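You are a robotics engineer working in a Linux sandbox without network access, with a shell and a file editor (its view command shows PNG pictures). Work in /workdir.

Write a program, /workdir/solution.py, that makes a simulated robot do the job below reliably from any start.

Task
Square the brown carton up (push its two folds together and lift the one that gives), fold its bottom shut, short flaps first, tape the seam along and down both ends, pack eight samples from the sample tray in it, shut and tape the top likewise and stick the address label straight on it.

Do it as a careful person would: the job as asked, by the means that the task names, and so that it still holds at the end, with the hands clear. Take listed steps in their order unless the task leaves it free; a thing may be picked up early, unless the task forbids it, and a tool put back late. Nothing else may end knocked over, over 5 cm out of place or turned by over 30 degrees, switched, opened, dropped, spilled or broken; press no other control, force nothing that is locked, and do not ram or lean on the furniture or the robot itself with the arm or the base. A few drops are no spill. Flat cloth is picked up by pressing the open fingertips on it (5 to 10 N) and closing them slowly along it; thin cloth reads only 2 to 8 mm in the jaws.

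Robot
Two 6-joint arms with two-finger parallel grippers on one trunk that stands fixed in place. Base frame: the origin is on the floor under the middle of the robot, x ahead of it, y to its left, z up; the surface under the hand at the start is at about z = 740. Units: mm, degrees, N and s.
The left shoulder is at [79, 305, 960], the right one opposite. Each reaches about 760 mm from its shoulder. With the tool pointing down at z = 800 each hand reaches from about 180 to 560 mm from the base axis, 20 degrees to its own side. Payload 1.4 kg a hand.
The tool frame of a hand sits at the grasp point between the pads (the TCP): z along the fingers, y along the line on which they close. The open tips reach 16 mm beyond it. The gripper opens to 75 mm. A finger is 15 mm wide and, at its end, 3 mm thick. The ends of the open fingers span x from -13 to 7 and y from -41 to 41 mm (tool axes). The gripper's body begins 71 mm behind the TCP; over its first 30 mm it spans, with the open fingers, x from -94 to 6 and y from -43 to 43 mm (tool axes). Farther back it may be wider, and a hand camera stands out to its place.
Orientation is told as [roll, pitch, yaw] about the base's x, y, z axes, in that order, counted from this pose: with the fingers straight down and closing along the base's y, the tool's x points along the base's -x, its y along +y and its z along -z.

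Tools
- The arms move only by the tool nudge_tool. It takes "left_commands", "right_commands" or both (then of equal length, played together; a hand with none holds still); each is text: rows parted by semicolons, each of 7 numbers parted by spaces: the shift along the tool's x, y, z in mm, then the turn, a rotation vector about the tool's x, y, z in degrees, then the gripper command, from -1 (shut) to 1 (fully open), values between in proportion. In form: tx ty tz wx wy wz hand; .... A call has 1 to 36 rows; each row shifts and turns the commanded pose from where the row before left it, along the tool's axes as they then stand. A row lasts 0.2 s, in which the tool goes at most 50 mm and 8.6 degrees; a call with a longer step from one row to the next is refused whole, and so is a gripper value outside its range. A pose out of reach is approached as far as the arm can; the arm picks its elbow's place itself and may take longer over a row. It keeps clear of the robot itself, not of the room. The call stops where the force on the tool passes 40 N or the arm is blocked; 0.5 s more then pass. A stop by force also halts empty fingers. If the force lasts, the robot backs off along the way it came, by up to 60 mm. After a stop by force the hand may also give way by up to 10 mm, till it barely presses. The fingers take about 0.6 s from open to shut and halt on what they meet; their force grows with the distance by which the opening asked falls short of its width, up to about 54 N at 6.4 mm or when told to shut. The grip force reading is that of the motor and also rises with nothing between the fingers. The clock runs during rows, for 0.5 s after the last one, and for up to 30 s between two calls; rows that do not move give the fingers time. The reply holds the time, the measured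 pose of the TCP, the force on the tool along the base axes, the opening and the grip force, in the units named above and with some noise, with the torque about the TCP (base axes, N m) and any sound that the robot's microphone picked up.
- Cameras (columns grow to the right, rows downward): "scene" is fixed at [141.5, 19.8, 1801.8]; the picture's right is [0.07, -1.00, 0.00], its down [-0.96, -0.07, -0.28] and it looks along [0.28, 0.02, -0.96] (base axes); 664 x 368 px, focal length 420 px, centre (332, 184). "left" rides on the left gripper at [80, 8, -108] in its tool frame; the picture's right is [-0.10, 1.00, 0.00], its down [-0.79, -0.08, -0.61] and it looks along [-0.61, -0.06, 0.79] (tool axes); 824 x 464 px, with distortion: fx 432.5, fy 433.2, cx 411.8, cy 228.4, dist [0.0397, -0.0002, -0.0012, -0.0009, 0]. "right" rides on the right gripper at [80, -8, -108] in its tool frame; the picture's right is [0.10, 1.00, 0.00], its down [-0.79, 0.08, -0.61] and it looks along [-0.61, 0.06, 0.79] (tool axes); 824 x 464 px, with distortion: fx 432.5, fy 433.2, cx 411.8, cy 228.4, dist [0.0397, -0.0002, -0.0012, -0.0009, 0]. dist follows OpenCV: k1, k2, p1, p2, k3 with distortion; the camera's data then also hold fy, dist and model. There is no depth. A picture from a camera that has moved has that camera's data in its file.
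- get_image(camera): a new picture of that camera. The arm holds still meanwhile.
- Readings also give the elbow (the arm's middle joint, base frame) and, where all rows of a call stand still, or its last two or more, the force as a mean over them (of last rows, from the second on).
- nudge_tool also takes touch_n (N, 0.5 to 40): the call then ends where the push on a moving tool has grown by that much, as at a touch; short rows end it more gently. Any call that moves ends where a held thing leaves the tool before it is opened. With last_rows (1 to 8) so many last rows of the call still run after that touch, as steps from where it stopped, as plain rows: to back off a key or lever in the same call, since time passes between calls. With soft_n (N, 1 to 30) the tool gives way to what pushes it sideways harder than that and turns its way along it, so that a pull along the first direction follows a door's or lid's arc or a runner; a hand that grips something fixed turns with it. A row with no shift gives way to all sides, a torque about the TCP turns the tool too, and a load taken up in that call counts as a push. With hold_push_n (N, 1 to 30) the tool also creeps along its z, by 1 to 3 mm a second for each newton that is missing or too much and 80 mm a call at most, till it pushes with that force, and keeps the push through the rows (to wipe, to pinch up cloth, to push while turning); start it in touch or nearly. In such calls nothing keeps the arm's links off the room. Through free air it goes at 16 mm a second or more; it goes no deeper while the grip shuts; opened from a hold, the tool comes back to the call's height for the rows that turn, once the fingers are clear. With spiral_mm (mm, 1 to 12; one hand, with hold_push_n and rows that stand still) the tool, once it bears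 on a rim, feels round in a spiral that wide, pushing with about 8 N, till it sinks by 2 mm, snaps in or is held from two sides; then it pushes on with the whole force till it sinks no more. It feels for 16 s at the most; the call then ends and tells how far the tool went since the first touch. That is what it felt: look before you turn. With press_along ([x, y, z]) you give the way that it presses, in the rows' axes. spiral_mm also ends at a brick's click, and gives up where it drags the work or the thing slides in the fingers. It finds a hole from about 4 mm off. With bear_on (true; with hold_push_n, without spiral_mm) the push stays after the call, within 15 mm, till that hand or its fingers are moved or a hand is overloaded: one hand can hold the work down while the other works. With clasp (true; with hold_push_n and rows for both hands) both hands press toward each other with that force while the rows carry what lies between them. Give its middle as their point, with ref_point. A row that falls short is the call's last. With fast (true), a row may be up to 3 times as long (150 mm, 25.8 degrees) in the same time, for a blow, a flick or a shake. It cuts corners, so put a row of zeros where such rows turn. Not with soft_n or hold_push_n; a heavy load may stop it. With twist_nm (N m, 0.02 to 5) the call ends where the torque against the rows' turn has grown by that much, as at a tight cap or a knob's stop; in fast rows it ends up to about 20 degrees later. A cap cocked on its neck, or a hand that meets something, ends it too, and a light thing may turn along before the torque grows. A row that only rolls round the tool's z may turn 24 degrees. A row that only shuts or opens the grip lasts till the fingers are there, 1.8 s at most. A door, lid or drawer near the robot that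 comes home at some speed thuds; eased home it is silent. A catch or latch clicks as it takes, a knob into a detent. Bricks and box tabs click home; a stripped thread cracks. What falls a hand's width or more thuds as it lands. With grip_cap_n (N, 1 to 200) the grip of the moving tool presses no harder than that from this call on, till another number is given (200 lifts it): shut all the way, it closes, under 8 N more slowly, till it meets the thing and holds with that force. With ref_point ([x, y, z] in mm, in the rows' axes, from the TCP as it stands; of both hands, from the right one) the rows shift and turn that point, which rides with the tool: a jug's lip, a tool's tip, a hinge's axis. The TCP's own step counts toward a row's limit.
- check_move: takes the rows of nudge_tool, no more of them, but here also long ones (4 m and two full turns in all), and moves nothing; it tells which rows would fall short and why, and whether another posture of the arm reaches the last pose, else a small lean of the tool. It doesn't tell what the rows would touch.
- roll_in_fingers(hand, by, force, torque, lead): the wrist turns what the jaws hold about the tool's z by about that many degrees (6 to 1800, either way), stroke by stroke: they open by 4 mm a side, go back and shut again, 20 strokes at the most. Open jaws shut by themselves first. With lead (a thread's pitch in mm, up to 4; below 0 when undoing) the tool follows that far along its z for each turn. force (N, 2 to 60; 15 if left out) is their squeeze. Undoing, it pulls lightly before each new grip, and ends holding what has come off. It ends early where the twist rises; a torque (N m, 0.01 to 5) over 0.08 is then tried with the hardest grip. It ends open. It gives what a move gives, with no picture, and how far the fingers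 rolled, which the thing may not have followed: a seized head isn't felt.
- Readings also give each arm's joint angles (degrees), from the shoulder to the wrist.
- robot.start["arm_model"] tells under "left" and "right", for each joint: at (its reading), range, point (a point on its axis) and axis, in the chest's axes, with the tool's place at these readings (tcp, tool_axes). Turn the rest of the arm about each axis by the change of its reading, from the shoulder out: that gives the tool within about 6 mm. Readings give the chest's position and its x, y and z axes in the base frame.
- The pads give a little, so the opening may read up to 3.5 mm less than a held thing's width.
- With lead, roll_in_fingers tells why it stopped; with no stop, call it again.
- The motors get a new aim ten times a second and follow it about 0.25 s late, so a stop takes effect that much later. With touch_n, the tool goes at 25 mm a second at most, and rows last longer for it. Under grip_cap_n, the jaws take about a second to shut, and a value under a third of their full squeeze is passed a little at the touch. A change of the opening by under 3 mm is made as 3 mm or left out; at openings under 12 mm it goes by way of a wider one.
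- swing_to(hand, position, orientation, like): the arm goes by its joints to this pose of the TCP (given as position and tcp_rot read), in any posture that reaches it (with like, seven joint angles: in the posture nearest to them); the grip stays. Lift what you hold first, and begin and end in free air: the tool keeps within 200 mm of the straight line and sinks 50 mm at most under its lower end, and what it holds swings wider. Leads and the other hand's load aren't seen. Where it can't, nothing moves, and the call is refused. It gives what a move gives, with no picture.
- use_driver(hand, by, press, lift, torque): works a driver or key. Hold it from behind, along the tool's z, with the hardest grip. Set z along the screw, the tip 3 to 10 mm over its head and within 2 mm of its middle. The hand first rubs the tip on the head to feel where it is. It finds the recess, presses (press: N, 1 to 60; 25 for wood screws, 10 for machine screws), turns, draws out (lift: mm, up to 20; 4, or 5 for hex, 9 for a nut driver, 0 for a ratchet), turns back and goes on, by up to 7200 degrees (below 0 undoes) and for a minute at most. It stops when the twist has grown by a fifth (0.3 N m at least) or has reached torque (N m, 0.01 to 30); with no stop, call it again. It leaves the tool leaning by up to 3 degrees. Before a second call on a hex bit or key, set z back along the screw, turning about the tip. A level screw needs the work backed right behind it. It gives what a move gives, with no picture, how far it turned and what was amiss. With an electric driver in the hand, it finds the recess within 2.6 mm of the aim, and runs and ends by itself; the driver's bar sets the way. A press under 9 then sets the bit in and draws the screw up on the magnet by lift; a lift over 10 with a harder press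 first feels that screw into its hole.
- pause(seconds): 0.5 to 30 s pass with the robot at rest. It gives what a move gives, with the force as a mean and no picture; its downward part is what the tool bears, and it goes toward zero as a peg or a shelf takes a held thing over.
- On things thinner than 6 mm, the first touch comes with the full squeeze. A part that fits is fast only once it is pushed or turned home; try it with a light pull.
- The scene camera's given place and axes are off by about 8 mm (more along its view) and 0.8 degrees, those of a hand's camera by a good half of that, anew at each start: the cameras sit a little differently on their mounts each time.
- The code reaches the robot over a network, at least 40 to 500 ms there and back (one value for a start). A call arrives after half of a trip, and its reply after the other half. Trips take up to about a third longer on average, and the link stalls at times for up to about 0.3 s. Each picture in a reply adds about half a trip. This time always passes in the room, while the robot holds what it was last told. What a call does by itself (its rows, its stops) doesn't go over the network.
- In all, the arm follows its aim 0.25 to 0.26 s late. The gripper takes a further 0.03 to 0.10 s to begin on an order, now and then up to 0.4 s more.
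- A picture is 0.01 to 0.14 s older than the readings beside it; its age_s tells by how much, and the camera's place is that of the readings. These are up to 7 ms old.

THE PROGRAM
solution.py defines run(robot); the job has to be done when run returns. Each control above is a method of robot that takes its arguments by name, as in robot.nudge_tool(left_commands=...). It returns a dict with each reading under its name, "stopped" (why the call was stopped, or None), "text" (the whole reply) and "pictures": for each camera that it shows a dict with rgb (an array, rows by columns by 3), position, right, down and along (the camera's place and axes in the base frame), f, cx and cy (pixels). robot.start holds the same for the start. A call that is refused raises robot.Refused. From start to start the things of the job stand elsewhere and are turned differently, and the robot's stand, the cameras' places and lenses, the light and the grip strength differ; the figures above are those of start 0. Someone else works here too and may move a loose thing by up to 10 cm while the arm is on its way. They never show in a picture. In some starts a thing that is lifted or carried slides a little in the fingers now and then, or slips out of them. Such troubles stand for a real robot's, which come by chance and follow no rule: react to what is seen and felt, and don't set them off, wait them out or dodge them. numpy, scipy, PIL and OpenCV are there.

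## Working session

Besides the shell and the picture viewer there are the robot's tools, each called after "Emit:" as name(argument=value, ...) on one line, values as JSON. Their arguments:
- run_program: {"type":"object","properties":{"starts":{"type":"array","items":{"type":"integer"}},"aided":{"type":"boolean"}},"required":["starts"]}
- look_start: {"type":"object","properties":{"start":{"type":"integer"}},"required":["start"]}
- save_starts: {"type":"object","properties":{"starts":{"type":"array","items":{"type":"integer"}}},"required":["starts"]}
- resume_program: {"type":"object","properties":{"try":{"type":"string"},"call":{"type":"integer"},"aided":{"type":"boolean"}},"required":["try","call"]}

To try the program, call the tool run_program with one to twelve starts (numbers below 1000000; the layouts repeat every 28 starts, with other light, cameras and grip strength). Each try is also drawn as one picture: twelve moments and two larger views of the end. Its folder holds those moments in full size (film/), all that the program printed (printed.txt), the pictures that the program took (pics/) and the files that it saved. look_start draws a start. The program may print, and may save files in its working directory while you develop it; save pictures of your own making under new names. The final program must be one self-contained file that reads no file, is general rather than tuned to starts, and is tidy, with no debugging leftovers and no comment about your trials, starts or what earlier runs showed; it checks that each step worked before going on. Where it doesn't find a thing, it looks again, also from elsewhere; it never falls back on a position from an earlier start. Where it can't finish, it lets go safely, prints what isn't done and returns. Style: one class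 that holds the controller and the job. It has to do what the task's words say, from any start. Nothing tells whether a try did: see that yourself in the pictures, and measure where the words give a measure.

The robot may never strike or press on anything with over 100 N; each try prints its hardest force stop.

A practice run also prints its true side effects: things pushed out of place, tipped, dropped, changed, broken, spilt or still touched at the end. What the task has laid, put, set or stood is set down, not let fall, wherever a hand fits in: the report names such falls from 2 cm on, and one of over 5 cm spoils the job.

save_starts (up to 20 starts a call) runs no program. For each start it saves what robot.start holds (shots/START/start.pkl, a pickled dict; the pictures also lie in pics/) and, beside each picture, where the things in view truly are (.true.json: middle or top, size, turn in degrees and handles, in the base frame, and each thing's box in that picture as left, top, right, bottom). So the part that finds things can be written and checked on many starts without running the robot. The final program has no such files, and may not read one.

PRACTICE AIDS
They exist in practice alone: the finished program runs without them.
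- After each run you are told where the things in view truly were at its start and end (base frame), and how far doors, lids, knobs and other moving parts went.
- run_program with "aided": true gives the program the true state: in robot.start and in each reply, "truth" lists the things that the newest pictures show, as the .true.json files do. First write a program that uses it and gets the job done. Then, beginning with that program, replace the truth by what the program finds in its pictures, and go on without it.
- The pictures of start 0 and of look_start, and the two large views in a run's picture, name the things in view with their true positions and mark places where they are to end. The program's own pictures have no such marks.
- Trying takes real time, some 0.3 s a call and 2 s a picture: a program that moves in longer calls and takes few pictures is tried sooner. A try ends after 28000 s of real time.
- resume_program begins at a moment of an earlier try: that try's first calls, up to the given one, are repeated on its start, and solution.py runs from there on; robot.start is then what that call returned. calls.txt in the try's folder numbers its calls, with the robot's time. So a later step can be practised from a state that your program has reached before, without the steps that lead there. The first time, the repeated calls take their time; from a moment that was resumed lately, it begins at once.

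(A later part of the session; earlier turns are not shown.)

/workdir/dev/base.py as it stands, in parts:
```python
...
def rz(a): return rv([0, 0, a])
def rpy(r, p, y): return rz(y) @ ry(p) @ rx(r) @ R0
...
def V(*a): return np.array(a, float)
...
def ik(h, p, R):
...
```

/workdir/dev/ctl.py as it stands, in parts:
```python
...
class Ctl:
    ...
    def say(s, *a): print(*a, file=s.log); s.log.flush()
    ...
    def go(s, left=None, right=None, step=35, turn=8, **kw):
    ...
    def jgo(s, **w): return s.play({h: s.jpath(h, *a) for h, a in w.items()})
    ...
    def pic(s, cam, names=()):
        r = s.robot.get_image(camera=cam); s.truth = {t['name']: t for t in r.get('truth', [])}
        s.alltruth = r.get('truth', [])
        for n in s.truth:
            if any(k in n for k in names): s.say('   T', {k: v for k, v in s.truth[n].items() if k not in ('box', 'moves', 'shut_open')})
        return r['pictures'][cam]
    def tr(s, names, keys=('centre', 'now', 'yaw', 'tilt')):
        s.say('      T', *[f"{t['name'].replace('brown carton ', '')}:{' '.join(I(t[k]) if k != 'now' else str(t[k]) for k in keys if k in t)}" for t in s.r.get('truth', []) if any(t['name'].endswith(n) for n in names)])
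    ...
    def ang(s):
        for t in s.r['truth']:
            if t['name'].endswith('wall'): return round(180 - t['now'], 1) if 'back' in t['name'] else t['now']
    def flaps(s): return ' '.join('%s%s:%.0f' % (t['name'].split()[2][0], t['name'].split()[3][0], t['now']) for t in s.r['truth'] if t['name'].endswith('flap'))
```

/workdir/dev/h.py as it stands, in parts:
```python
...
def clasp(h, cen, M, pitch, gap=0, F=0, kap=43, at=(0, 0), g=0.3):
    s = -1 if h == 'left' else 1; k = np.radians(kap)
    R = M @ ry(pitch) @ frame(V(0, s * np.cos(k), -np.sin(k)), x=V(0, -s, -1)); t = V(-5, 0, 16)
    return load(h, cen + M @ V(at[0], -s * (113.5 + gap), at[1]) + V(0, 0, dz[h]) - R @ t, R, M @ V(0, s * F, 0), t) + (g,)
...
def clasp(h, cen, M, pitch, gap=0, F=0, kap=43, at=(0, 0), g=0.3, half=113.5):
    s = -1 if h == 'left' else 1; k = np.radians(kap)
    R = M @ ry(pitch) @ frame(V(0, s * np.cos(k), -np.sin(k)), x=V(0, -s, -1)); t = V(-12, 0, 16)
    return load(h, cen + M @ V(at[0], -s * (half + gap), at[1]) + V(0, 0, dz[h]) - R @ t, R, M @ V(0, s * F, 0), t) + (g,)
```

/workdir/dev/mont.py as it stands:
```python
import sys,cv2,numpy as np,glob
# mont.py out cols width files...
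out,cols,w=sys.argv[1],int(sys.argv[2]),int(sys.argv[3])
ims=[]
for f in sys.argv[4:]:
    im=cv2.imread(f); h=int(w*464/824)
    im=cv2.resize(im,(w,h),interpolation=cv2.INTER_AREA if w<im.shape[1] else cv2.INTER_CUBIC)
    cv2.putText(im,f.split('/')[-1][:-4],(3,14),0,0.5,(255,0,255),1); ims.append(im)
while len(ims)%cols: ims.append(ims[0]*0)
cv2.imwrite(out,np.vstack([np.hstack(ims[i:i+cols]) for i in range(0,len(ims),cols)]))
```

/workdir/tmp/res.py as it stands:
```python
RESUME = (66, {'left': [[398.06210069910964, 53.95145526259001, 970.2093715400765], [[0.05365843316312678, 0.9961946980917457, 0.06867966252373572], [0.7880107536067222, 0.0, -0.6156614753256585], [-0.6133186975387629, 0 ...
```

```bash
cd /workdir; ls; ls dev
```

```text
dev
pics
runs
shots
solution.py
start0
tmp
b.sh
base.py
cal1.py
cal2.py
cal3.py
ctl.py
dry.py
e1.py
e2.py
e3.py
e4.py
e5.py
e6.py
e7.py
e8.py
e9.py
h.py
lay.py
layouts.pkl
mont.py
mounts.pkl
show.sh
v.py
```

```bash
cd /workdir/dev; cat base.py ctl.py h.py b.sh dry.py show.sh
```

```text
import numpy as np, cv2, time, pickle
from scipy.spatial.transform import Rotation as Rot
np.set_printoptions(precision=1, suppress=True, linewidth=170)
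R0 = np.diag([-1.0, 1.0, -1.0])
def rv(v): return Rot.from_rotvec(np.asarray(v, float), degrees=True).as_matrix()
def logr(R): return Rot.from_matrix(R).as_rotvec(degrees=True)
def rx(a): return rv([a, 0, 0])
def ry(a): return rv([0, a, 0])
def rz(a): return rv([0, 0, a])
def rpy(r, p, y): return rz(y) @ ry(p) @ rx(r) @ R0
def torpy(R): return Rot.from_matrix(R @ R0.T).as_euler('xyz', degrees=True)
def unit(v):
    v = np.asarray(v, float); return v / np.linalg.norm(v)
def V(*a): return np.array(a, float)
def frame(z, x=None, y=None):
    z = unit(z)
    if x is not None:
        x = np.asarray(x, float); x = unit(x - z * (x @ z)); y = np.cross(z, x)
    else:
        y = np.asarray(y, float); y = unit(y - z * (y @ z)); x = np.cross(y, z)
    return np.column_stack([x, y, z])
IDX = [0, 1, 3, 4, 5, 6]
LIM = np.array([[-148, 173], [-88, 118], [2, 163], [-88, 88], [2, 178], [-118, 118.]])
UP, FORE, BEND = 264.0, np.hypot(245, 60), np.degrees(np.arctan2(60, 245))
def fk(h, q, full=False):
    s = 1 if h == 'right' else -1
    A = rz(s * q[0]); sh = V(60, -300 * s, 960) + A @ V(20, 0, 0)
    el = sh + A @ ry(q[1]) @ V(0, 0, UP); p4 = el + A @ ry(q[1] + q[2] - 90) @ V(245, 0, 60)
    B = A @ ry(q[1] + q[2] + q[3] - 180); w = p4 + B @ V(0, 0, -74)
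    R = B @ rx(-s * (q[4] - 90)) @ rz(-s * q[5]) @ R0
    p = w + R @ V(44, 0, 166.3)
    return (p, R, [sh, el, p4, w], B) if full else (p, R)
def ik(h, p, R):
    s = 1 if h == 'right' else -1
    w = p - R @ V(44, 0, 166.3) - V(60, -300 * s, 960)
    a = np.arctan2(w[1], w[0]); c, n = np.cos(a), np.sin(a)
    M = np.array([[c, n, 0], [-n, c, 0], [0, 0, 1]]) @ R @ R0
    pitch = np.arctan2(M[0, 2], M[2, 2]); lean = -np.arcsin(np.clip(M[1, 2], -1, 1)); spin = np.arctan2(M[1, 0], M[1, 1])
    r, z = np.hypot(w[0], w[1]) - 20 + 74 * np.sin(pitch), w[2] + 74 * np.cos(pitch)
    d = np.hypot(r, z)
    e = np.arccos(np.clip((d * d - UP * UP - FORE * FORE) / (2 * UP * FORE), -1, 1))
    q2 = np.degrees(np.arctan2(r, z) - np.arctan2(FORE * np.sin(e), UP + FORE * np.cos(e)))
    q3 = np.degrees(e) + BEND
    q = V(s * np.degrees(a), q2, q3, np.degrees(pitch) + 180 - q2 - q3, 90 - s * np.degrees(lean), -s * np.degrees(spin))
    return q, min((q - LIM[:, 0]).min(), (LIM[:, 1] - q).min(), (UP + FORE - d - 2) * 0.7)
def jac(h, q):
    p, R = fk(h, q); J = np.zeros((6, 6))
    for i in range(6):
        p1, R1 = fk(h, q + 0.01 * np.eye(6)[i])
        J[:, i] = np.r_[(p1 - p) / 1000 / np.radians(0.01), logr(R1 @ R.T) / 0.01]
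    return J
STIFF = V(300, 300, 300, 14, 12.5, 12)
def load(h, p, R, F, at=(0, 0, 0)):
    """commanded pose at which the tool, standing at p,R, pushes with F at the tool point `at`"""
    q = ik(h, np.array(p, float), R)[0]; F = np.array(F, float)
    return fk(h, q + np.degrees(jac(h, q).T @ np.r_[F, np.cross(R @ np.array(at) / 1000, F)] / STIFF))
def I(v): return ','.join('%d' % round(x) for x in np.ravel(v))
def I(v): return ','.join('%d' % round(x) for x in np.ravel(v))
OFF = {'left': V(-0.79,0.53,-0.61,1.11,-1.17,1.73), 'right': V(-1.69,0.72,0,1.29,-3.44,-1.69)}
def shift(h, p, R, sign): return fk(h, ik(h, p, R)[0] + sign * OFF[h])
class Count:
    def __init__(s, robot, ctl): s.r, s.c, s.n, s.st = robot, ctl, RESUME[0] if RESUME else 0, {}
    def __getattr__(s, k):
        def f(**kw):
            r = getattr(s.r, k)(**kw); s.n += 1; s.keep(); return r
        return f
    def keep(s):
        if hasattr(s.c, 'g'):
            s.st[s.n] = (s.n, {h: [x.tolist() for x in v] for h, v in s.c.cmd.items()}, {h: float(v) for h, v in s.c.g.items()}); pickle.dump(s.st, open('states.pkl', 'wb'))
class Ctl:
    def __init__(s, robot):
        st = robot.start; s.robot = robot = Count(robot, s)
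        if 'left_position' not in st: st = robot.pause(seconds=0.5)
        s.r = st
        s.kin = ('left', 'right')
        s.cmd = {h: s.pose(h) for h in s.kin}
        s.g = {h: float(np.clip(st[h + '_grip_width'] / 37.5 - 1, -1, 1)) if st[h + '_grip_force'] < 8 else -1 for h in s.kin}
        if RESUME: s.cmd = {h: tuple(np.array(x) for x in v) for h, v in RESUME[1].items()}; s.g = RESUME[2]
        s.quiet = False
        s.log = open('log.txt', 'w'); s.shots = []
    def say(s, *a): print(*a, file=s.log); s.log.flush()
    def pose(s, h): return shift(h, np.array(s.r[h + '_position']), rpy(*s.r[h + '_tcp_rot']), 1)
    def q(s, h): return np.array(s.r[h + '_joint angles'])[IDX]
    def force(s, h): return np.array(s.r[h + '_force'])
    def play(s, paths, **kw):
        n = max(len(v) for v in paths.values())
        paths = {h: v + [v[-1]] * (n - len(v)) for h, v in paths.items()}
        for h, v in paths.items():
            for i, (p, R, g) in enumerate(v):
                q, m = ik(h, p, R)
                if m < -0.5: raise RuntimeError(f'UNREACH {h} {i}/{len(v)} {p} {torpy(R)} {q} {m:.1f}')
        fine = {h: [] for h in paths}
        for i in range(n):
            prev = {h: v[i - 1] if i else (*s.cmd[h], s.g[h]) for h, v in paths.items()}
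            m = max(int(max(np.linalg.norm(v[i][0] - prev[h][0]) / 47, np.linalg.norm(logr(prev[h][1].T @ v[i][1])) / 8.2)) + 1 for h, v in paths.items())
            for h, v in paths.items(): fine[h] += s.line(prev[h], v[i], m)
        paths = fine; n = max(len(v) for v in paths.values())
        for a in range(0, n, 36):
            args = {}
            for h, v in paths.items():
                p0, Ra = shift(h, *s.cmd[h], -1); rows = []
                for p, R, g in v[a:a + 36]:
                    s.cmd[h] = (p, R); p, R = shift(h, p, R, -1)
                    rows.append(' '.join('%.3f' % x for x in np.r_[Ra.T @ (p - p0), logr(Ra.T @ R), g])); p0, Ra = p, R
                args[h + '_commands'] = '; '.join(rows); s.g[h] = g
            s.r = r = s.robot.nudge_tool(**args, **kw)
            s.shots.append(({h: s.cmd[h] for h in s.kin}, {k: v for k, v in r.items() if k != 'pictures'})); pickle.dump(s.shots, open('data.pkl', 'wb'))
            for k in r:
                if 'out of reach' in k and not r['stopped']: r['stopped'] = k[:5] + ' SHORT ' + str(r[k])
            extra = [l for l in r['text'].split('\n') if not l.startswith(('left', 'right', 'chest', 'time', 'stops so far'))]
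            for h in (() if s.quiet and not r['stopped'] else paths):
                pp, RR = s.pose(h); p, R = s.cmd[h]
                s.say('#%d' % s.robot.n, h[0], I(pp), I(torpy(RR)), 'e', I(pp - p), I(logr(RR @ R.T)), 'F', I(s.force(h)), 'w%.0f' % r[h + '_grip_width'], (r['stopped'] or '')[:90], *[x for x in extra if not x.startswith('stopped')])
            if r['stopped'] or kw.get('hold_push_n') or kw.get('soft_n'):
                for h in paths: s.cmd[h] = s.pose(h)
                s.robot.keep()
            if r['stopped']: return r
        return r
    def line(s, a, b, n):
        (p0, Ra, g0), (p1, Rb, g1) = a, b; w = logr(Ra.T @ Rb)
        return [(p0 + (p1 - p0) * t, Ra @ rv(w * t), g1) for t in np.arange(1, n + 1) / n]
    def go(s, left=None, right=None, step=35, turn=8, **kw):
        way = {h: (w if isinstance(w, list) else [w]) for h, w in (('left', left), ('right', right)) if w is not None}
        cur = {h: (*s.cmd[h], s.g[h]) for h in way}; paths = {h: [] for h in way}
        for k in range(max(len(w) for w in way.values())):
            nxt = {}
            for h, w in way.items():
                t = tuple(w[min(k, len(w) - 1)]) + (None, None)
                nxt[h] = tuple(c if x is None else (np.array(x, float) if i < 2 else x) for i, (c, x) in enumerate(zip(cur[h], t)))
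            n = max(int(max(np.linalg.norm(nxt[h][0] - cur[h][0]) / step, np.linalg.norm(logr(cur[h][1].T @ nxt[h][1])) / turn)) + 1 for h in way)
            for h in way: paths[h] += s.line(cur[h], nxt[h], n)
            cur = nxt
        return s.play(paths, **kw)
    def jpath(s, h, p, R, g=None):
        qa, qb = ik(h, *s.cmd[h])[0], ik(h, np.array(p, float), R)[0]
        n = int(np.abs(qb - qa).max() / 7) + 1
        return [(*fk(h, qa + (qb - qa) * t), s.g[h] if g is None else g) for t in np.arange(1, n + 1) / n]
    def jgo(s, **w): return s.play({h: s.jpath(h, *a) for h, a in w.items()})
    def mv(s, h, p=None, R=None, g=None, **kw): return s.go(**{h: (p, R, g)}, **kw)
    def pic(s, cam, names=()):
        r = s.robot.get_image(camera=cam); s.truth = {t['name']: t for t in r.get('truth', [])}
        s.alltruth = r.get('truth', [])
        for n in s.truth:
            if any(k in n for k in names): s.say('   T', {k: v for k, v in s.truth[n].items() if k not in ('box', 'moves', 'shut_open')})
        return r['pictures'][cam]
    def tr(s, names, keys=('centre', 'now', 'yaw', 'tilt')):
        s.say('      T', *[f"{t['name'].replace('brown carton ', '')}:{' '.join(I(t[k]) if k != 'now' else str(t[k]) for k in keys if k in t)}" for t in s.r.get('truth', []) if any(t['name'].endswith(n) for n in names)])
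    def view(s, h, target, R, dist, up=22):
        c = V(80, 8 if h == 'left' else -8, -108); a = np.radians(38 - up)
        d = V(-np.sin(a), 0, np.cos(a))
        return np.array(target) - R @ (c + d * dist), R
    def T(s, name): return ([t for t in s.r.get('truth', []) if t['name'].endswith(name)] + [None])[0]
    def ang(s):
        for t in s.r['truth']:
            if t['name'].endswith('wall'): return round(180 - t['now'], 1) if 'back' in t['name'] else t['now']
    def flaps(s): return ' '.join('%s%s:%.0f' % (t['name'].split()[2][0], t['name'].split()[3][0], t['now']) for t in s.r['truth'] if t['name'].endswith('flap'))
dz = {'left': 0, 'right': -3.7}
TT = {'left': V(-2, -3, 16), 'right': V(-2, 3, 16)}
def H(h, y, z, a, F=0, x=385, slope=0):
    s = -1 if h == 'left' else 1
    R = rx(s * a) @ R0; t = TT[h]
    return load(h, V(x, y, z + dz[h]) - R @ t, R, s * F * V(0, np.cos(slope), -np.sin(slope)), t) + (-1,)
def L(*a, **k): return H('left', *a, **k)
def Rr(*a, **k): return H('right', *a, **k)
def clasp(h, cen, M, pitch, gap=0, F=0, kap=43, at=(0, 0), g=0.3):
    s = -1 if h == 'left' else 1; k = np.radians(kap)
    R = M @ ry(pitch) @ frame(V(0, s * np.cos(k), -np.sin(k)), x=V(0, -s, -1)); t = V(-5, 0, 16)
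    return load(h, cen + M @ V(at[0], -s * (113.5 + gap), at[1]) + V(0, 0, dz[h]) - R @ t, R, M @ V(0, s * F, 0), t) + (g,)
GRIP, ROLLER = V(-93, -17, 0), V(125, -54, 0)
def gun(roller, head, om, gam=0, grip=GRIP):
    """tool pose for roller centre, heading of travel, handle elevation"""
    d = rz(head) @ V(1, 0, 0); u = V(0, 0, 1); o = np.radians(om)
    x = -(d * np.cos(o) + u * np.sin(o)); y = u * np.cos(o) - d * np.sin(o); G = np.column_stack([x, y, np.cross(x, y)])
    return roller + G @ (grip - ROLLER), G @ rpy(0, -gam, 0)
ROLLER = V(140, -50, 0)
def gunl(roller, head, om, gam=20, F=(0, 0, 0), grip=GRIP):
    p, R = gun(roller, head, om, gam, grip); T = rpy(0, -gam, 0).T
    q = ik('right', p, R)[0]; W = sum(np.r_[f, np.cross(R @ T @ (a - grip) / 1000, f)] for f, a in ((V(*F), ROLLER), (V(0, 0, 4.6), V(10, 0, -6))))
    return fk('right', q + np.degrees(jac('right', q).T @ W / STIFF))
def clasp(h, cen, M, pitch, gap=0, F=0, kap=43, at=(0, 0), g=0.3, half=113.5):
    s = -1 if h == 'left' else 1; k = np.radians(kap)
    R = M @ ry(pitch) @ frame(V(0, s * np.cos(k), -np.sin(k)), x=V(0, -s, -1)); t = V(-12, 0, 16)
    return load(h, cen + M @ V(at[0], -s * (half + gap), at[1]) + V(0, 0, dz[h]) - R @ t, R, M @ V(0, s * F, 0), t) + (g,)
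#!/bin/bash
# b.sh exp [run call]: build solution.py
cd /workdir
if [ -n "$2" ]; then python3 -c "
import pickle,glob
print('RESUME =', pickle.load(open(glob.glob('runs/$2*/states.pkl')[0],'rb'))[$3])" > tmp/res.py; else echo 'RESUME = None' > tmp/res.py; fi
cat dev/base.py tmp/res.py dev/ctl.py dev/$1.py > solution.py
python3 dev/dry.py
import os, sys, traceback
os.chdir('/workdir/tmp'); G={}; exec(open('/workdir/solution.py').read(),G); globals().update({k:v for k,v in G.items() if k[0]!='_'})
class Fake:
    def __init__(s):
        s0=pickle.load(open('/workdir/shots/25/start.pkl','rb')); s.s0=s0
        s.P={h:shift(h,*map(np.array,RESUME[1][h]),-1) if RESUME else (np.array(s0[h+'_position']),rpy(*s0[h+'_tcp_rot'])) for h in('left','right')}; s.t=0; s.start=s.rep()
    def rep(s):
        r=dict(stopped=None,text='',time=s.t,pictures=s.s0['pictures'],truth=[v for k,v in pickle.load(open('/workdir/dev/layouts.pkl','rb'))[25].items() if k!='samples'])
        for h,(p,R) in s.P.items(): r.update({h+'_position':p,h+'_tcp_rot':torpy(R),h+'_force':[0,0,0],h+'_torque':[0,0,0],h+'_grip_width':20,h+'_grip_force':0,h+'_joint angles':np.insert(ik(h,p,R)[0],2,0)})
        return r
    def nudge_tool(s,**kw):
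        for h in s.P:
            for row in filter(None,kw.get(h+'_commands','').split(';')):
                v=np.array(row.split(),float); p,R=s.P[h]; s.P[h]=(p+R@v[:3],R@rv(v[3:6]))
        return s.rep()
    def get_image(s,**k): return s.rep()
    pause=get_image
try: run(Fake()); print('dry ok')
except Exception as e: print('DRY FAIL',repr(e),[f.lineno for f in traceback.extract_tb(e.__traceback__) if f.name=='run']); sys.exit(1)
#!/bin/bash
# show.sh [cols] [width] [run]: log + montage of pictures of the last run
d=${3:-$(ls -d /workdir/runs/*/ | sort | tail -1)}
echo $d; cut -c1-${W:-190} $d/log.txt | tail -${N:-60}
python3 /workdir/dev/mont.py /workdir/tmp/a.png ${1:-3} ${2:-500} $(ls $d/pics/*.png | sort | grep -v '/000_' | tail -${P:-12})
```

```bash
cd /workdir/dev; for f in e6 e7 e9; do echo "== $f"; sed -n '/^def run/,$p' $f.py; done; cat v.py; ls ../runs
```

```text
== e6
def run(robot):
    c = Ctl(robot); c.quiet = True
    a = 6
    c.go(right=Rr(-275, 860, a, 0, 400)); c.go(right=Rr(-275, 744, a, 0, 400)); c.go(right=Rr(-238, 744, a, 0, 400), step=8); c.go(right=Rr(-248, 760, a, 0, 400))
    a = 20
    c.go(left=L(146, 860, a), right=Rr(-249, 860, a))
    c.go(left=L(146, 752, a), right=Rr(-249, 752, a)); c.pic('scene')
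    c.go(left=L(146, 742, a), right=Rr(-249, 749, a))
    y = c.T('left wall')['centre'][1] + 75
    c.go(left=L(y, 742, a, 2), right=Rr(y - 370, 749, a, 2), step=4)
    c.quiet = False
    c.go(left=L(y, 742, a, 10), right=Rr(y - 370, 752, a, 10), step=10)
    for th, F in ((5, 20), (10, 20), (20, 15), (35, 12), (50, 10), (70, 8), (90, 8), (100, 8)):
        cy, cz = 220 + 150 * np.cos(np.radians(th)), 150 * np.sin(np.radians(th)); sl = np.arctan2(cz, cy)
        c.go(left=L(y, 742, a + th / 10, F, slope=sl * 0), right=Rr(y - cy, 743.5 + cz, a, F, slope=sl), step=8); c.say(th, c.ang(), c.flaps()); c.tr(['left wall'])
    c.pic('right'); c.pic('left'); c.pic('scene')
    for th in (90, 80, 70, 60, 45, 30):
        cy, cz = 225 + 150 * np.cos(np.radians(th)), 150 * np.sin(np.radians(th)) - 10
        c.go(right=Rr(y - cy, 743.5 + cz, a), step=8); c.say(th, c.ang(), c.flaps())
    c.pic('scene')
== e7
def run(robot):
    c = Ctl(robot); HS = ('left', 'right')
    def st(): c.say(c.ang(), c.flaps()); c.tr(['inside'], ('top', 'yaw'))
    def turn(c0, y0, c1, y1, half, pit):
        def P(h, cen, yaw, gap, F=0, up=0): return clasp(h, V(*cen, 875 + up), rz(yaw), pit[h], gap, F, half=half, g=0.8)
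        c.quiet = True
        c.jgo(**{h: P(h, c0, y0, 50, 0, 30) for h in HS}); c.go(**{h: P(h, c0, y0, 15) for h in HS}); c.quiet = False
        c.go(**{h: P(h, c0, y0, 0, 5) for h in HS}, step=8)
        c.go(**{h: [P(h, V(*c0) + t * (V(*c1) - c0), y0 + t * (y1 - y0), 0, 5) for t in np.linspace(0, 1, 8)] for h in HS}, turn=4)
        c.quiet = True; c.go(**{h: [P(h, c1, y1, 15), P(h, c1, y1, 50, 0, 30)] for h in HS}, step=15); st()
        c.jgo(**{h: clasp(h, V(400, -30, 920), rz(0), -20, 90) for h in HS})
    c.quiet = True; c.go(**{h: [(c.cmd[h][0] + V(-20, 0, 30),), clasp(h, V(400, -30, 950), rz(0), -20, 70)] for h in HS}); c.pic('scene')
    turn((413, -26), 6, (410, -40), -35, 113.5, {'left': -45, 'right': 10})
    turn((410, -40), 55, (415, -55), 10, 78.5, {'left': 10, 'right': -45})
    c.pic('scene', ['wall', 'bottom flap'])
== e9
def run(robot):
    c = Ctl(robot); c.quiet = True
    HG = {'left': V(399, 79, 923), 'right': V(422, -139, 923 - 3.7)}
    def P(h, a, r=52, off=4, lean=38):
        s = -1 if h == 'left' else 1; k = np.radians(lean); a = np.radians(a)
        R = ry(-5) @ frame(V(0, s * np.sin(k), -np.cos(k)), x=V(0, -s, -1))
        return (HG[h] + V(0, s * (r * np.sin(a) - off * np.cos(a)), r * np.cos(a) + off * np.sin(a)) - R @ V(-3, 0, 16), R, -1)
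    def both(A, **k): return c.go(**{h: [P(h, a, **k) for a in A] for h in HG}, step=8)
    both([-25]); c.pic('scene'); c.quiet = False
    for top in (45, 90, 115, 140):
        both(np.linspace(-5, top, 10)); c.say(top, c.flaps(), c.ang()); c.quiet = True
        if top in (90, 140): c.pic('scene'); c.pic('left')
        both(np.linspace(top, -5, 10)); c.say('  rel', c.flaps(), c.ang()); c.quiet = False
    c.r = c.robot.pause(seconds=10); c.say('  10s', c.flaps(), c.ang()); c.tr(['wall'])
    c.pic('scene'); c.pic('right')
exec(open('/workdir/dev/base.py').read())
import json, glob, re
MT=pickle.load(open('/workdir/dev/mounts.pkl','rb'))
class Pic:
    def __init__(s,fn):
        s.im=cv2.imread(fn); j=s.j=json.load(open(fn[:-4]+'.json')); h=fn[:-4].split('_')[-1]; st=int(re.search(r'start(\d+)',fn).group(1))
        s.pos=np.array(j['position']); s.A=np.column_stack([j[k] for k in('right','down','along')])
        s.K=np.array([[j['f'],0,j['cx']-.5],[0,j.get('fy',j['f']),j['cy']-.5],[0,0,1]]); s.d=np.array(j.get('dist',[0.]*5))
        if h!='scene':
            s0=pickle.load(open(f'/workdir/shots/{st}/start.pkl','rb')); c=s0['pictures'][h]; R=rpy(*s0[h+'_tcp_rot'])
            mp=R.T@(np.array(c['position'])-s0[h+'_position']); mR=R.T@np.column_stack([c[k] for k in('right','down','along')])
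            R=s.A@mR.T; dq,tp,tR=MT[st,h]; s.p,s.R=fk(h,ik(h,s.pos-R@mp,R)[0]+dq); s.pos=s.p+s.R@tp; s.A=s.R@tR
    def px(s,P): P=np.array(P,float); return cv2.projectPoints((P.reshape(-1,3)-s.pos)@s.A,np.zeros(3),np.zeros(3),s.K,s.d)[0].reshape(*P.shape[:-1],2)
    def ray(s,u): return unit(s.A@np.r_[cv2.undistortPoints(np.array([[u]],float),s.K,s.d).ravel(),1])
    def at(s,u,z): r=s.ray(u); return s.pos+r*(z-s.pos[2])/r[2]
    def top(s,x0,x1,y0,y1,z,k=2):
        X,Y=np.meshgrid(np.arange(x0,x1,1/k),np.arange(y1,y0,-1/k)); u=s.px(np.dstack([X,Y,0*X+z])).astype(np.float32)
        return cv2.remap(s.im,u[...,0],u[...,1],cv2.INTER_LINEAR)
def tri(*obs):
    A=sum(np.eye(3)-np.outer(p.ray(u),p.ray(u)) for p,u in obs); b=sum((np.eye(3)-np.outer(p.ray(u),p.ray(u)))@p.pos for p,u in obs)
    X=np.linalg.solve(A,b); return X,[round(float(np.linalg.norm(p.px(X)-u)),1) for p,u in obs]
003_start2
004_start0
005_start0
006_start0
007_start6
008_start6
009_start6
010_start6
011_start2
011_start22
011_start25
012_start25
013_start25
014_start25
015_start25
016_start25
017_start25
018_start25
019_start25
020_start25
021_start25
022_start25
023_start25
024_start25
025_start25
026_start25
027_start25
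028_start25
029_start25
030_start25
```

View /workdir/start0/pics/000_scene.png

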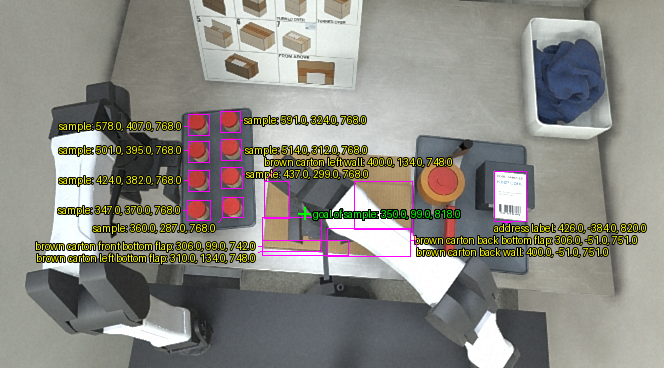

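```bash
cd /workdir; sed -i "s/{'left': -45, 'right': 10}/{'left': -35, 'right': 10}/; s/{'left': 10, 'right': -45}/{'left': 10, 'right': -35}/" dev/e7.py; dev/b.sh e7 026 66
```

```text
DRY FAIL RuntimeError('UNREACH left 14/15 [476.   62.1 880.6] [  47.5  -39.7 -158.7] [  15.1   36.9   91.    42.2   31.8 -120. ] -2.0') [197]
```

```bash
cd /workdir; cat > tmp/t.py <<'EOF'
exec(open('/workdir/dev/base.py').read()); exec(open('/workdir/dev/h.py').read())
for half,yaws in ((113.5,(6,-20,-35,-45)),(78.5,(55,45,30,10))):
  for yaw in yaws:
    for h in ('left','right'):
        ok=[p for p in range(-90,91,5) if min(ik(h,*clasp(h,V(410,-40,875+u),rz(yaw),p,g,F,half=half)[:2])[1] for g,u,F in ((0,0,5),(50,30,0)))>3]
        print(half,yaw,h,ok[:1],ok[-1:],len(ok))
EOF
python3 tmp/t.py
```

```text
113.5 6 left [-50] [35] 18
113.5 6 right [-65] [10] 16
113.5 -20 left [-80] [0] 17
113.5 -20 right [-30] [45] 16
113.5 -35 left [-85] [-80] 2
113.5 -35 right [-20] [70] 19
113.5 -45 left [] [] 0
113.5 -45 right [-20] [80] 21
78.5 55 left [-85] [80] 34
78.5 55 right [] [] 0
78.5 45 left [-85] [85] 35
78.5 45 right [] [] 0
78.5 30 left [-60] [80] 29
78.5 30 right [-85] [-85] 1
78.5 10 left [-55] [45] 21
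78.5 10 right [-70] [10] 17
```

```bash
cd /workdir
(cat dev/h.py; cat <<'EOF'
def run(robot):
    c = Ctl(robot); HS = ('left', 'right')
    def st(): c.say(c.ang(), c.flaps()); c.tr(['inside'], ('top', 'yaw'))
    c.quiet = True; c.go(**{h: [(c.cmd[h][0] + V(-20, 0, 40),)] for h in HS})
    c.jgo(left=(V(330, 300, 1000), rpy(0, 0, 0)), right=(V(330, -250, 1030), rpy(0, 0, 96), 0.2)); c.pic('scene', ['bottom flap'])
    def P(cen, yaw, z, g): return V(*cen, z) + rz(yaw) @ V(-77, 0, 0), rpy(0, 0, yaw + 90), g
    c0, c1 = V(413, -26), V(420, -55)
    c.quiet = False
    c.go(right=[P(c0, 6, 1030, 0.2), P(c0, 6, 955, 0.2)]); st()
    c.go(right=P(c0, 6, 955, -1), grip_cap_n=15); st()
    c.go(right=[P(c0 + t * (c1 - c0), 6 - 86 * t, 957, -1) for t in np.linspace(0, 1, 14)]); st()
    c.go(right=P(c1, -80, 957, 0.2)); c.go(right=P(c1, -80, 1030, 0.2)); st()
    c.jgo(right=(V(330, -300, 1030), rpy(0, 0, 0), 0.2))
    c.pic('scene', ['wall', 'bottom flap'])
EOF
) > dev/e7.py; dev/b.sh e7 026 66
```

```text
DRY FAIL RuntimeError('UNREACH right 3/10 [ 333.7 -126.6 1030. ] [ 0.  0. 96.] [ 38.9  17.8  72.5  89.7  90.  -57.1] -1.7') [193]
```

```bash
cd /workdir; sed -i 's/1030/1024/g; s/rpy(0, 0, yaw + 90), g/ry(-8) @ rpy(0, 0, yaw + 90) if z > 1000 else rpy(0, 0, yaw + 90), g/; s/1024), rpy(0, 0, 0)/1024), rpy(0, -10, 0)/; s/1024), rpy(0, 0, 96)/1024), ry(-8) @ rpy(0, 0, 96)/' dev/e7.py; dev/b.sh e7 026 66
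```

```text
DRY FAIL RuntimeError('UNREACH right 6/14 [352.2   3.3 957. ] [ 0.   0.  56.3] [47.  49.6 38.9 91.5 90.  -9.3] -3.5') [195]
```

```bash
cd /workdir; sed -i 's/ry(-8) @ rpy(0, 0, yaw + 90) if z > 1000 else rpy(0, 0, yaw + 90), g/rpy(0, -30, yaw + 90), g/; s/ry(-8) @ rpy(0, 0, 96)/rpy(0, -30, 96)/' dev/e7.py; dev/b.sh e7 026 66
```

```text
dry ok
```

Emit:
resume_program(try="026_start25", call=66, aided=true)

```text
start 25: the program ran to its end; ended at 198 s after 10 calls; force stops 0; side effects: none; picture: runs/031_start25/film.png
truly, at the start (base frame, mm): brown carton middle [400.0, -1.0, 742.0], turned -90.0 degrees; sample middle [501.0, 221.0, 768.0], turned 72.0 degrees; brown carton inside top [350.0, -1.0, 818.0], turned -90.0 degrees; sample middle [457.0, 327.0, 768.0], turned 68.0 degrees; sample middle [383.0, 354.0, 768.0], turned 82.0 degrees; sample middle [575.0, 195.0, 768.0], turned 58.0 degrees; sample middle [355.0, 275.0, 768.0], turned 75.0 degrees; sample middle [428.0, 248.0, 768.0], turned 61.0 degrees; sample middle [530.0, 300.0, 768.0], turned 79.0 degrees; sample middle [603.0, 274.0, 768.0], turned 65.0 degrees; address label middle [435.0, -514.0, 820.0], turned -90.0 degrees; brown carton front bottom flap middle [306.0, -1.0, 742.0], turned to 0.0 degrees (shut 90.0, open 0.0); brown carton left bottom flap middle [310.0, 34.0, 748.0], turned to 0.0 degrees (shut 90.0, open 0.0); brown carton back bottom flap middle [306.0, -151.0, 751.0], turned to 0.0 degrees (shut 90.0, open 0.0); brown carton left wall middle [400.0, 34.0, 748.0], turned to 2.0 degrees (shut 90.0, open 0.0); sample tray middle [479.0, 274.0, 746.0], turned 70.0 degrees
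truly, at the end (base frame, mm): brown carton middle [406.0, 22.0, 871.0], turned -169.0 degrees; sample middle [501.0, 221.0, 768.0], turned 72.0 degrees; brown carton inside top [421.0, -53.0, 921.0], turned -169.0 degrees; sample middle [457.0, 327.0, 768.0], turned 68.0 degrees; sample middle [383.0, 354.0, 768.0], turned 82.0 degrees; sample middle [575.0, 195.0, 768.0], turned 58.0 degrees; sample middle [355.0, 275.0, 768.0], turned 75.0 degrees; sample middle [428.0, 248.0, 768.0], turned 61.0 degrees; sample middle [530.0, 300.0, 768.0], turned 79.0 degrees; sample middle [603.0, 274.0, 768.0], turned 65.0 degrees; address label middle [435.0, -514.0, 820.0], turned -90.0 degrees; brown carton back bottom flap middle [430.0, -130.0, 965.0], turned to -1.4 degrees (shut 90.0, open 0.0); brown carton back wall middle [430.0, -129.0, 871.0], turned to 92.6 degrees (shut 90.0, open 0.0); brown carton right bottom flap middle [346.0, -69.0, 924.0], turned to 88.8 degrees (shut 90.0, open 0.0); brown carton right wall middle [308.0, -75.0, 871.0], turned to 87.4 degrees (shut 90.0, open 0.0); red tape gun middle [426.0, -368.0, 774.0], turned 0.0 degrees
truly, parts that move: brown carton front bottom flap turns from 90 (shut) to 0 (open) degrees: 0 at the start, -1.5 to 0 on the way, -0.4 at the end; brown carton left bottom flap turns from 90 (shut) to 0 (open) degrees: 0 at the start, 0 to 148.4 on the way, 85.7 at the end; brown carton back bottom flap turns from 90 (shut) to 0 (open) degrees: 0 at the start, -1.5 to 0 on the way, -1.4 at the end; brown carton left wall turns from 90 (shut) to 0 (open) degrees: 2 at the start, 2 to 87.4 on the way, 87.4 at the end; brown carton right bottom flap turns from 90 (shut) to 0 (open) degrees: 72.8 at the start, 72.8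 to 149.9 on the way, 88.8 at the end; brown carton right wall turns from 90 (shut) to 0 (open) degrees: 87.4 at the start, 87.4 to 87.5 on the way, 87.4 at the end; brown carton back wall turns from 90 (shut) to 0 (open) degrees: 92.6 at the start, 92.5 to 92.6 on the way, 92.6 at the end; brown carton front top flap turns from 90 (shut) to 0 (open) degrees: 0.7 at the start, 0.7 to 0.7 on the way, 0.7 at the end
```

```bash
cd /workdir; W=230 dev/show.sh 2 664
```

```text
/workdir/runs/031_start25/
   T {'name': 'brown carton right bottom flap', 'centre': [424.0, -102.0, 924.0], 'handles': [[398.0, -75.0, 924.0]], 'axis': [-1.0, -0.09, 0.0], 'pivot': [428.0, -140.0, 923.0], 'now': 89.2}
   T {'name': 'brown carton front bottom flap', 'centre': [335.0, -36.0, 965.0], 'handles': [[330.0, -1.0, 995.0]], 'axis': [-0.13, 0.99, 0.0], 'pivot': [336.0, -36.0, 927.0], 'now': -1.5}
   T {'name': 'brown carton left bottom flap', 'centre': [401.0, 44.0, 926.0], 'handles': [[428.0, 16.0, 928.0]], 'axis': [1.0, 0.09, 0.0], 'pivot': [398.0, 82.0, 923.0], 'now': 85.8}
#70 r 336,-34,955 0,-30,96 e -1,0,0 0,0,0 F -1,0,2 w44 
87.4 fb:-2 lb:86 rb:89 bb:-2
      T inside:412,-26,921 -82
#71 r 336,-34,954 0,-30,96 e -1,0,-1 0,0,0 F -1,0,0 w3 
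87.4 fb:-0 lb:86 rb:89 bb:-1
      T inside:414,-27,921 -83
#72 r 406,21,956 0,-30,11 e -1,0,-1 0,0,1 F -2,-3,-1 w3 
87.4 fb:-0 lb:86 rb:89 bb:-1
      T inside:420,-53,923 -168
#73 r 406,21,955 0,-30,10 e 0,0,-2 0,0,0 F 2,2,-1 w44 
#74 r 406,20,1022 0,-30,10 e 0,-1,-2 0,0,0 F -2,-3,-1 w44 
87.4 fb:-0 lb:86 rb:89 bb:-1
      T inside:421,-53,921 -169
#75 r 331,-300,1022 0,-10,0 e 1,0,-2 0,0,-1 F 2,0,2 w44 
   T {'name': 'brown carton back bottom flap', 'centre': [430.0, -130.0, 965.0], 'handles': [[395.0, -138.0, 995.0]], 'axis': [-0.98, -0.2, 0.0], 'pivot': [430.0, -129.0, 927.0], 'now': -1.4}
   T {'name': 'brown carton back wall', 'centre': [430.0, -129.0, 871.0], 'axis': [0.0, 0.0, 1.0], 'pivot': [321.0, -149.0, 871.0], 'now': 92.6}
   T {'name': 'brown carton right bottom flap', 'centre': [346.0, -69.0, 924.0], 'handles': [[372.0, -41.0, 925.0]], 'axis': [-0.15, 0.99, 0.0], 'pivot': [308.0, -75.0, 923.0], 'now': 88.8}
   T {'name': 'brown carton right wall', 'centre': [308.0, -75.0, 871.0], 'axis': [0.0, 0.0, 1.0], 'pivot': [298.0, -1.0, 871.0], 'now': 87.4}
```

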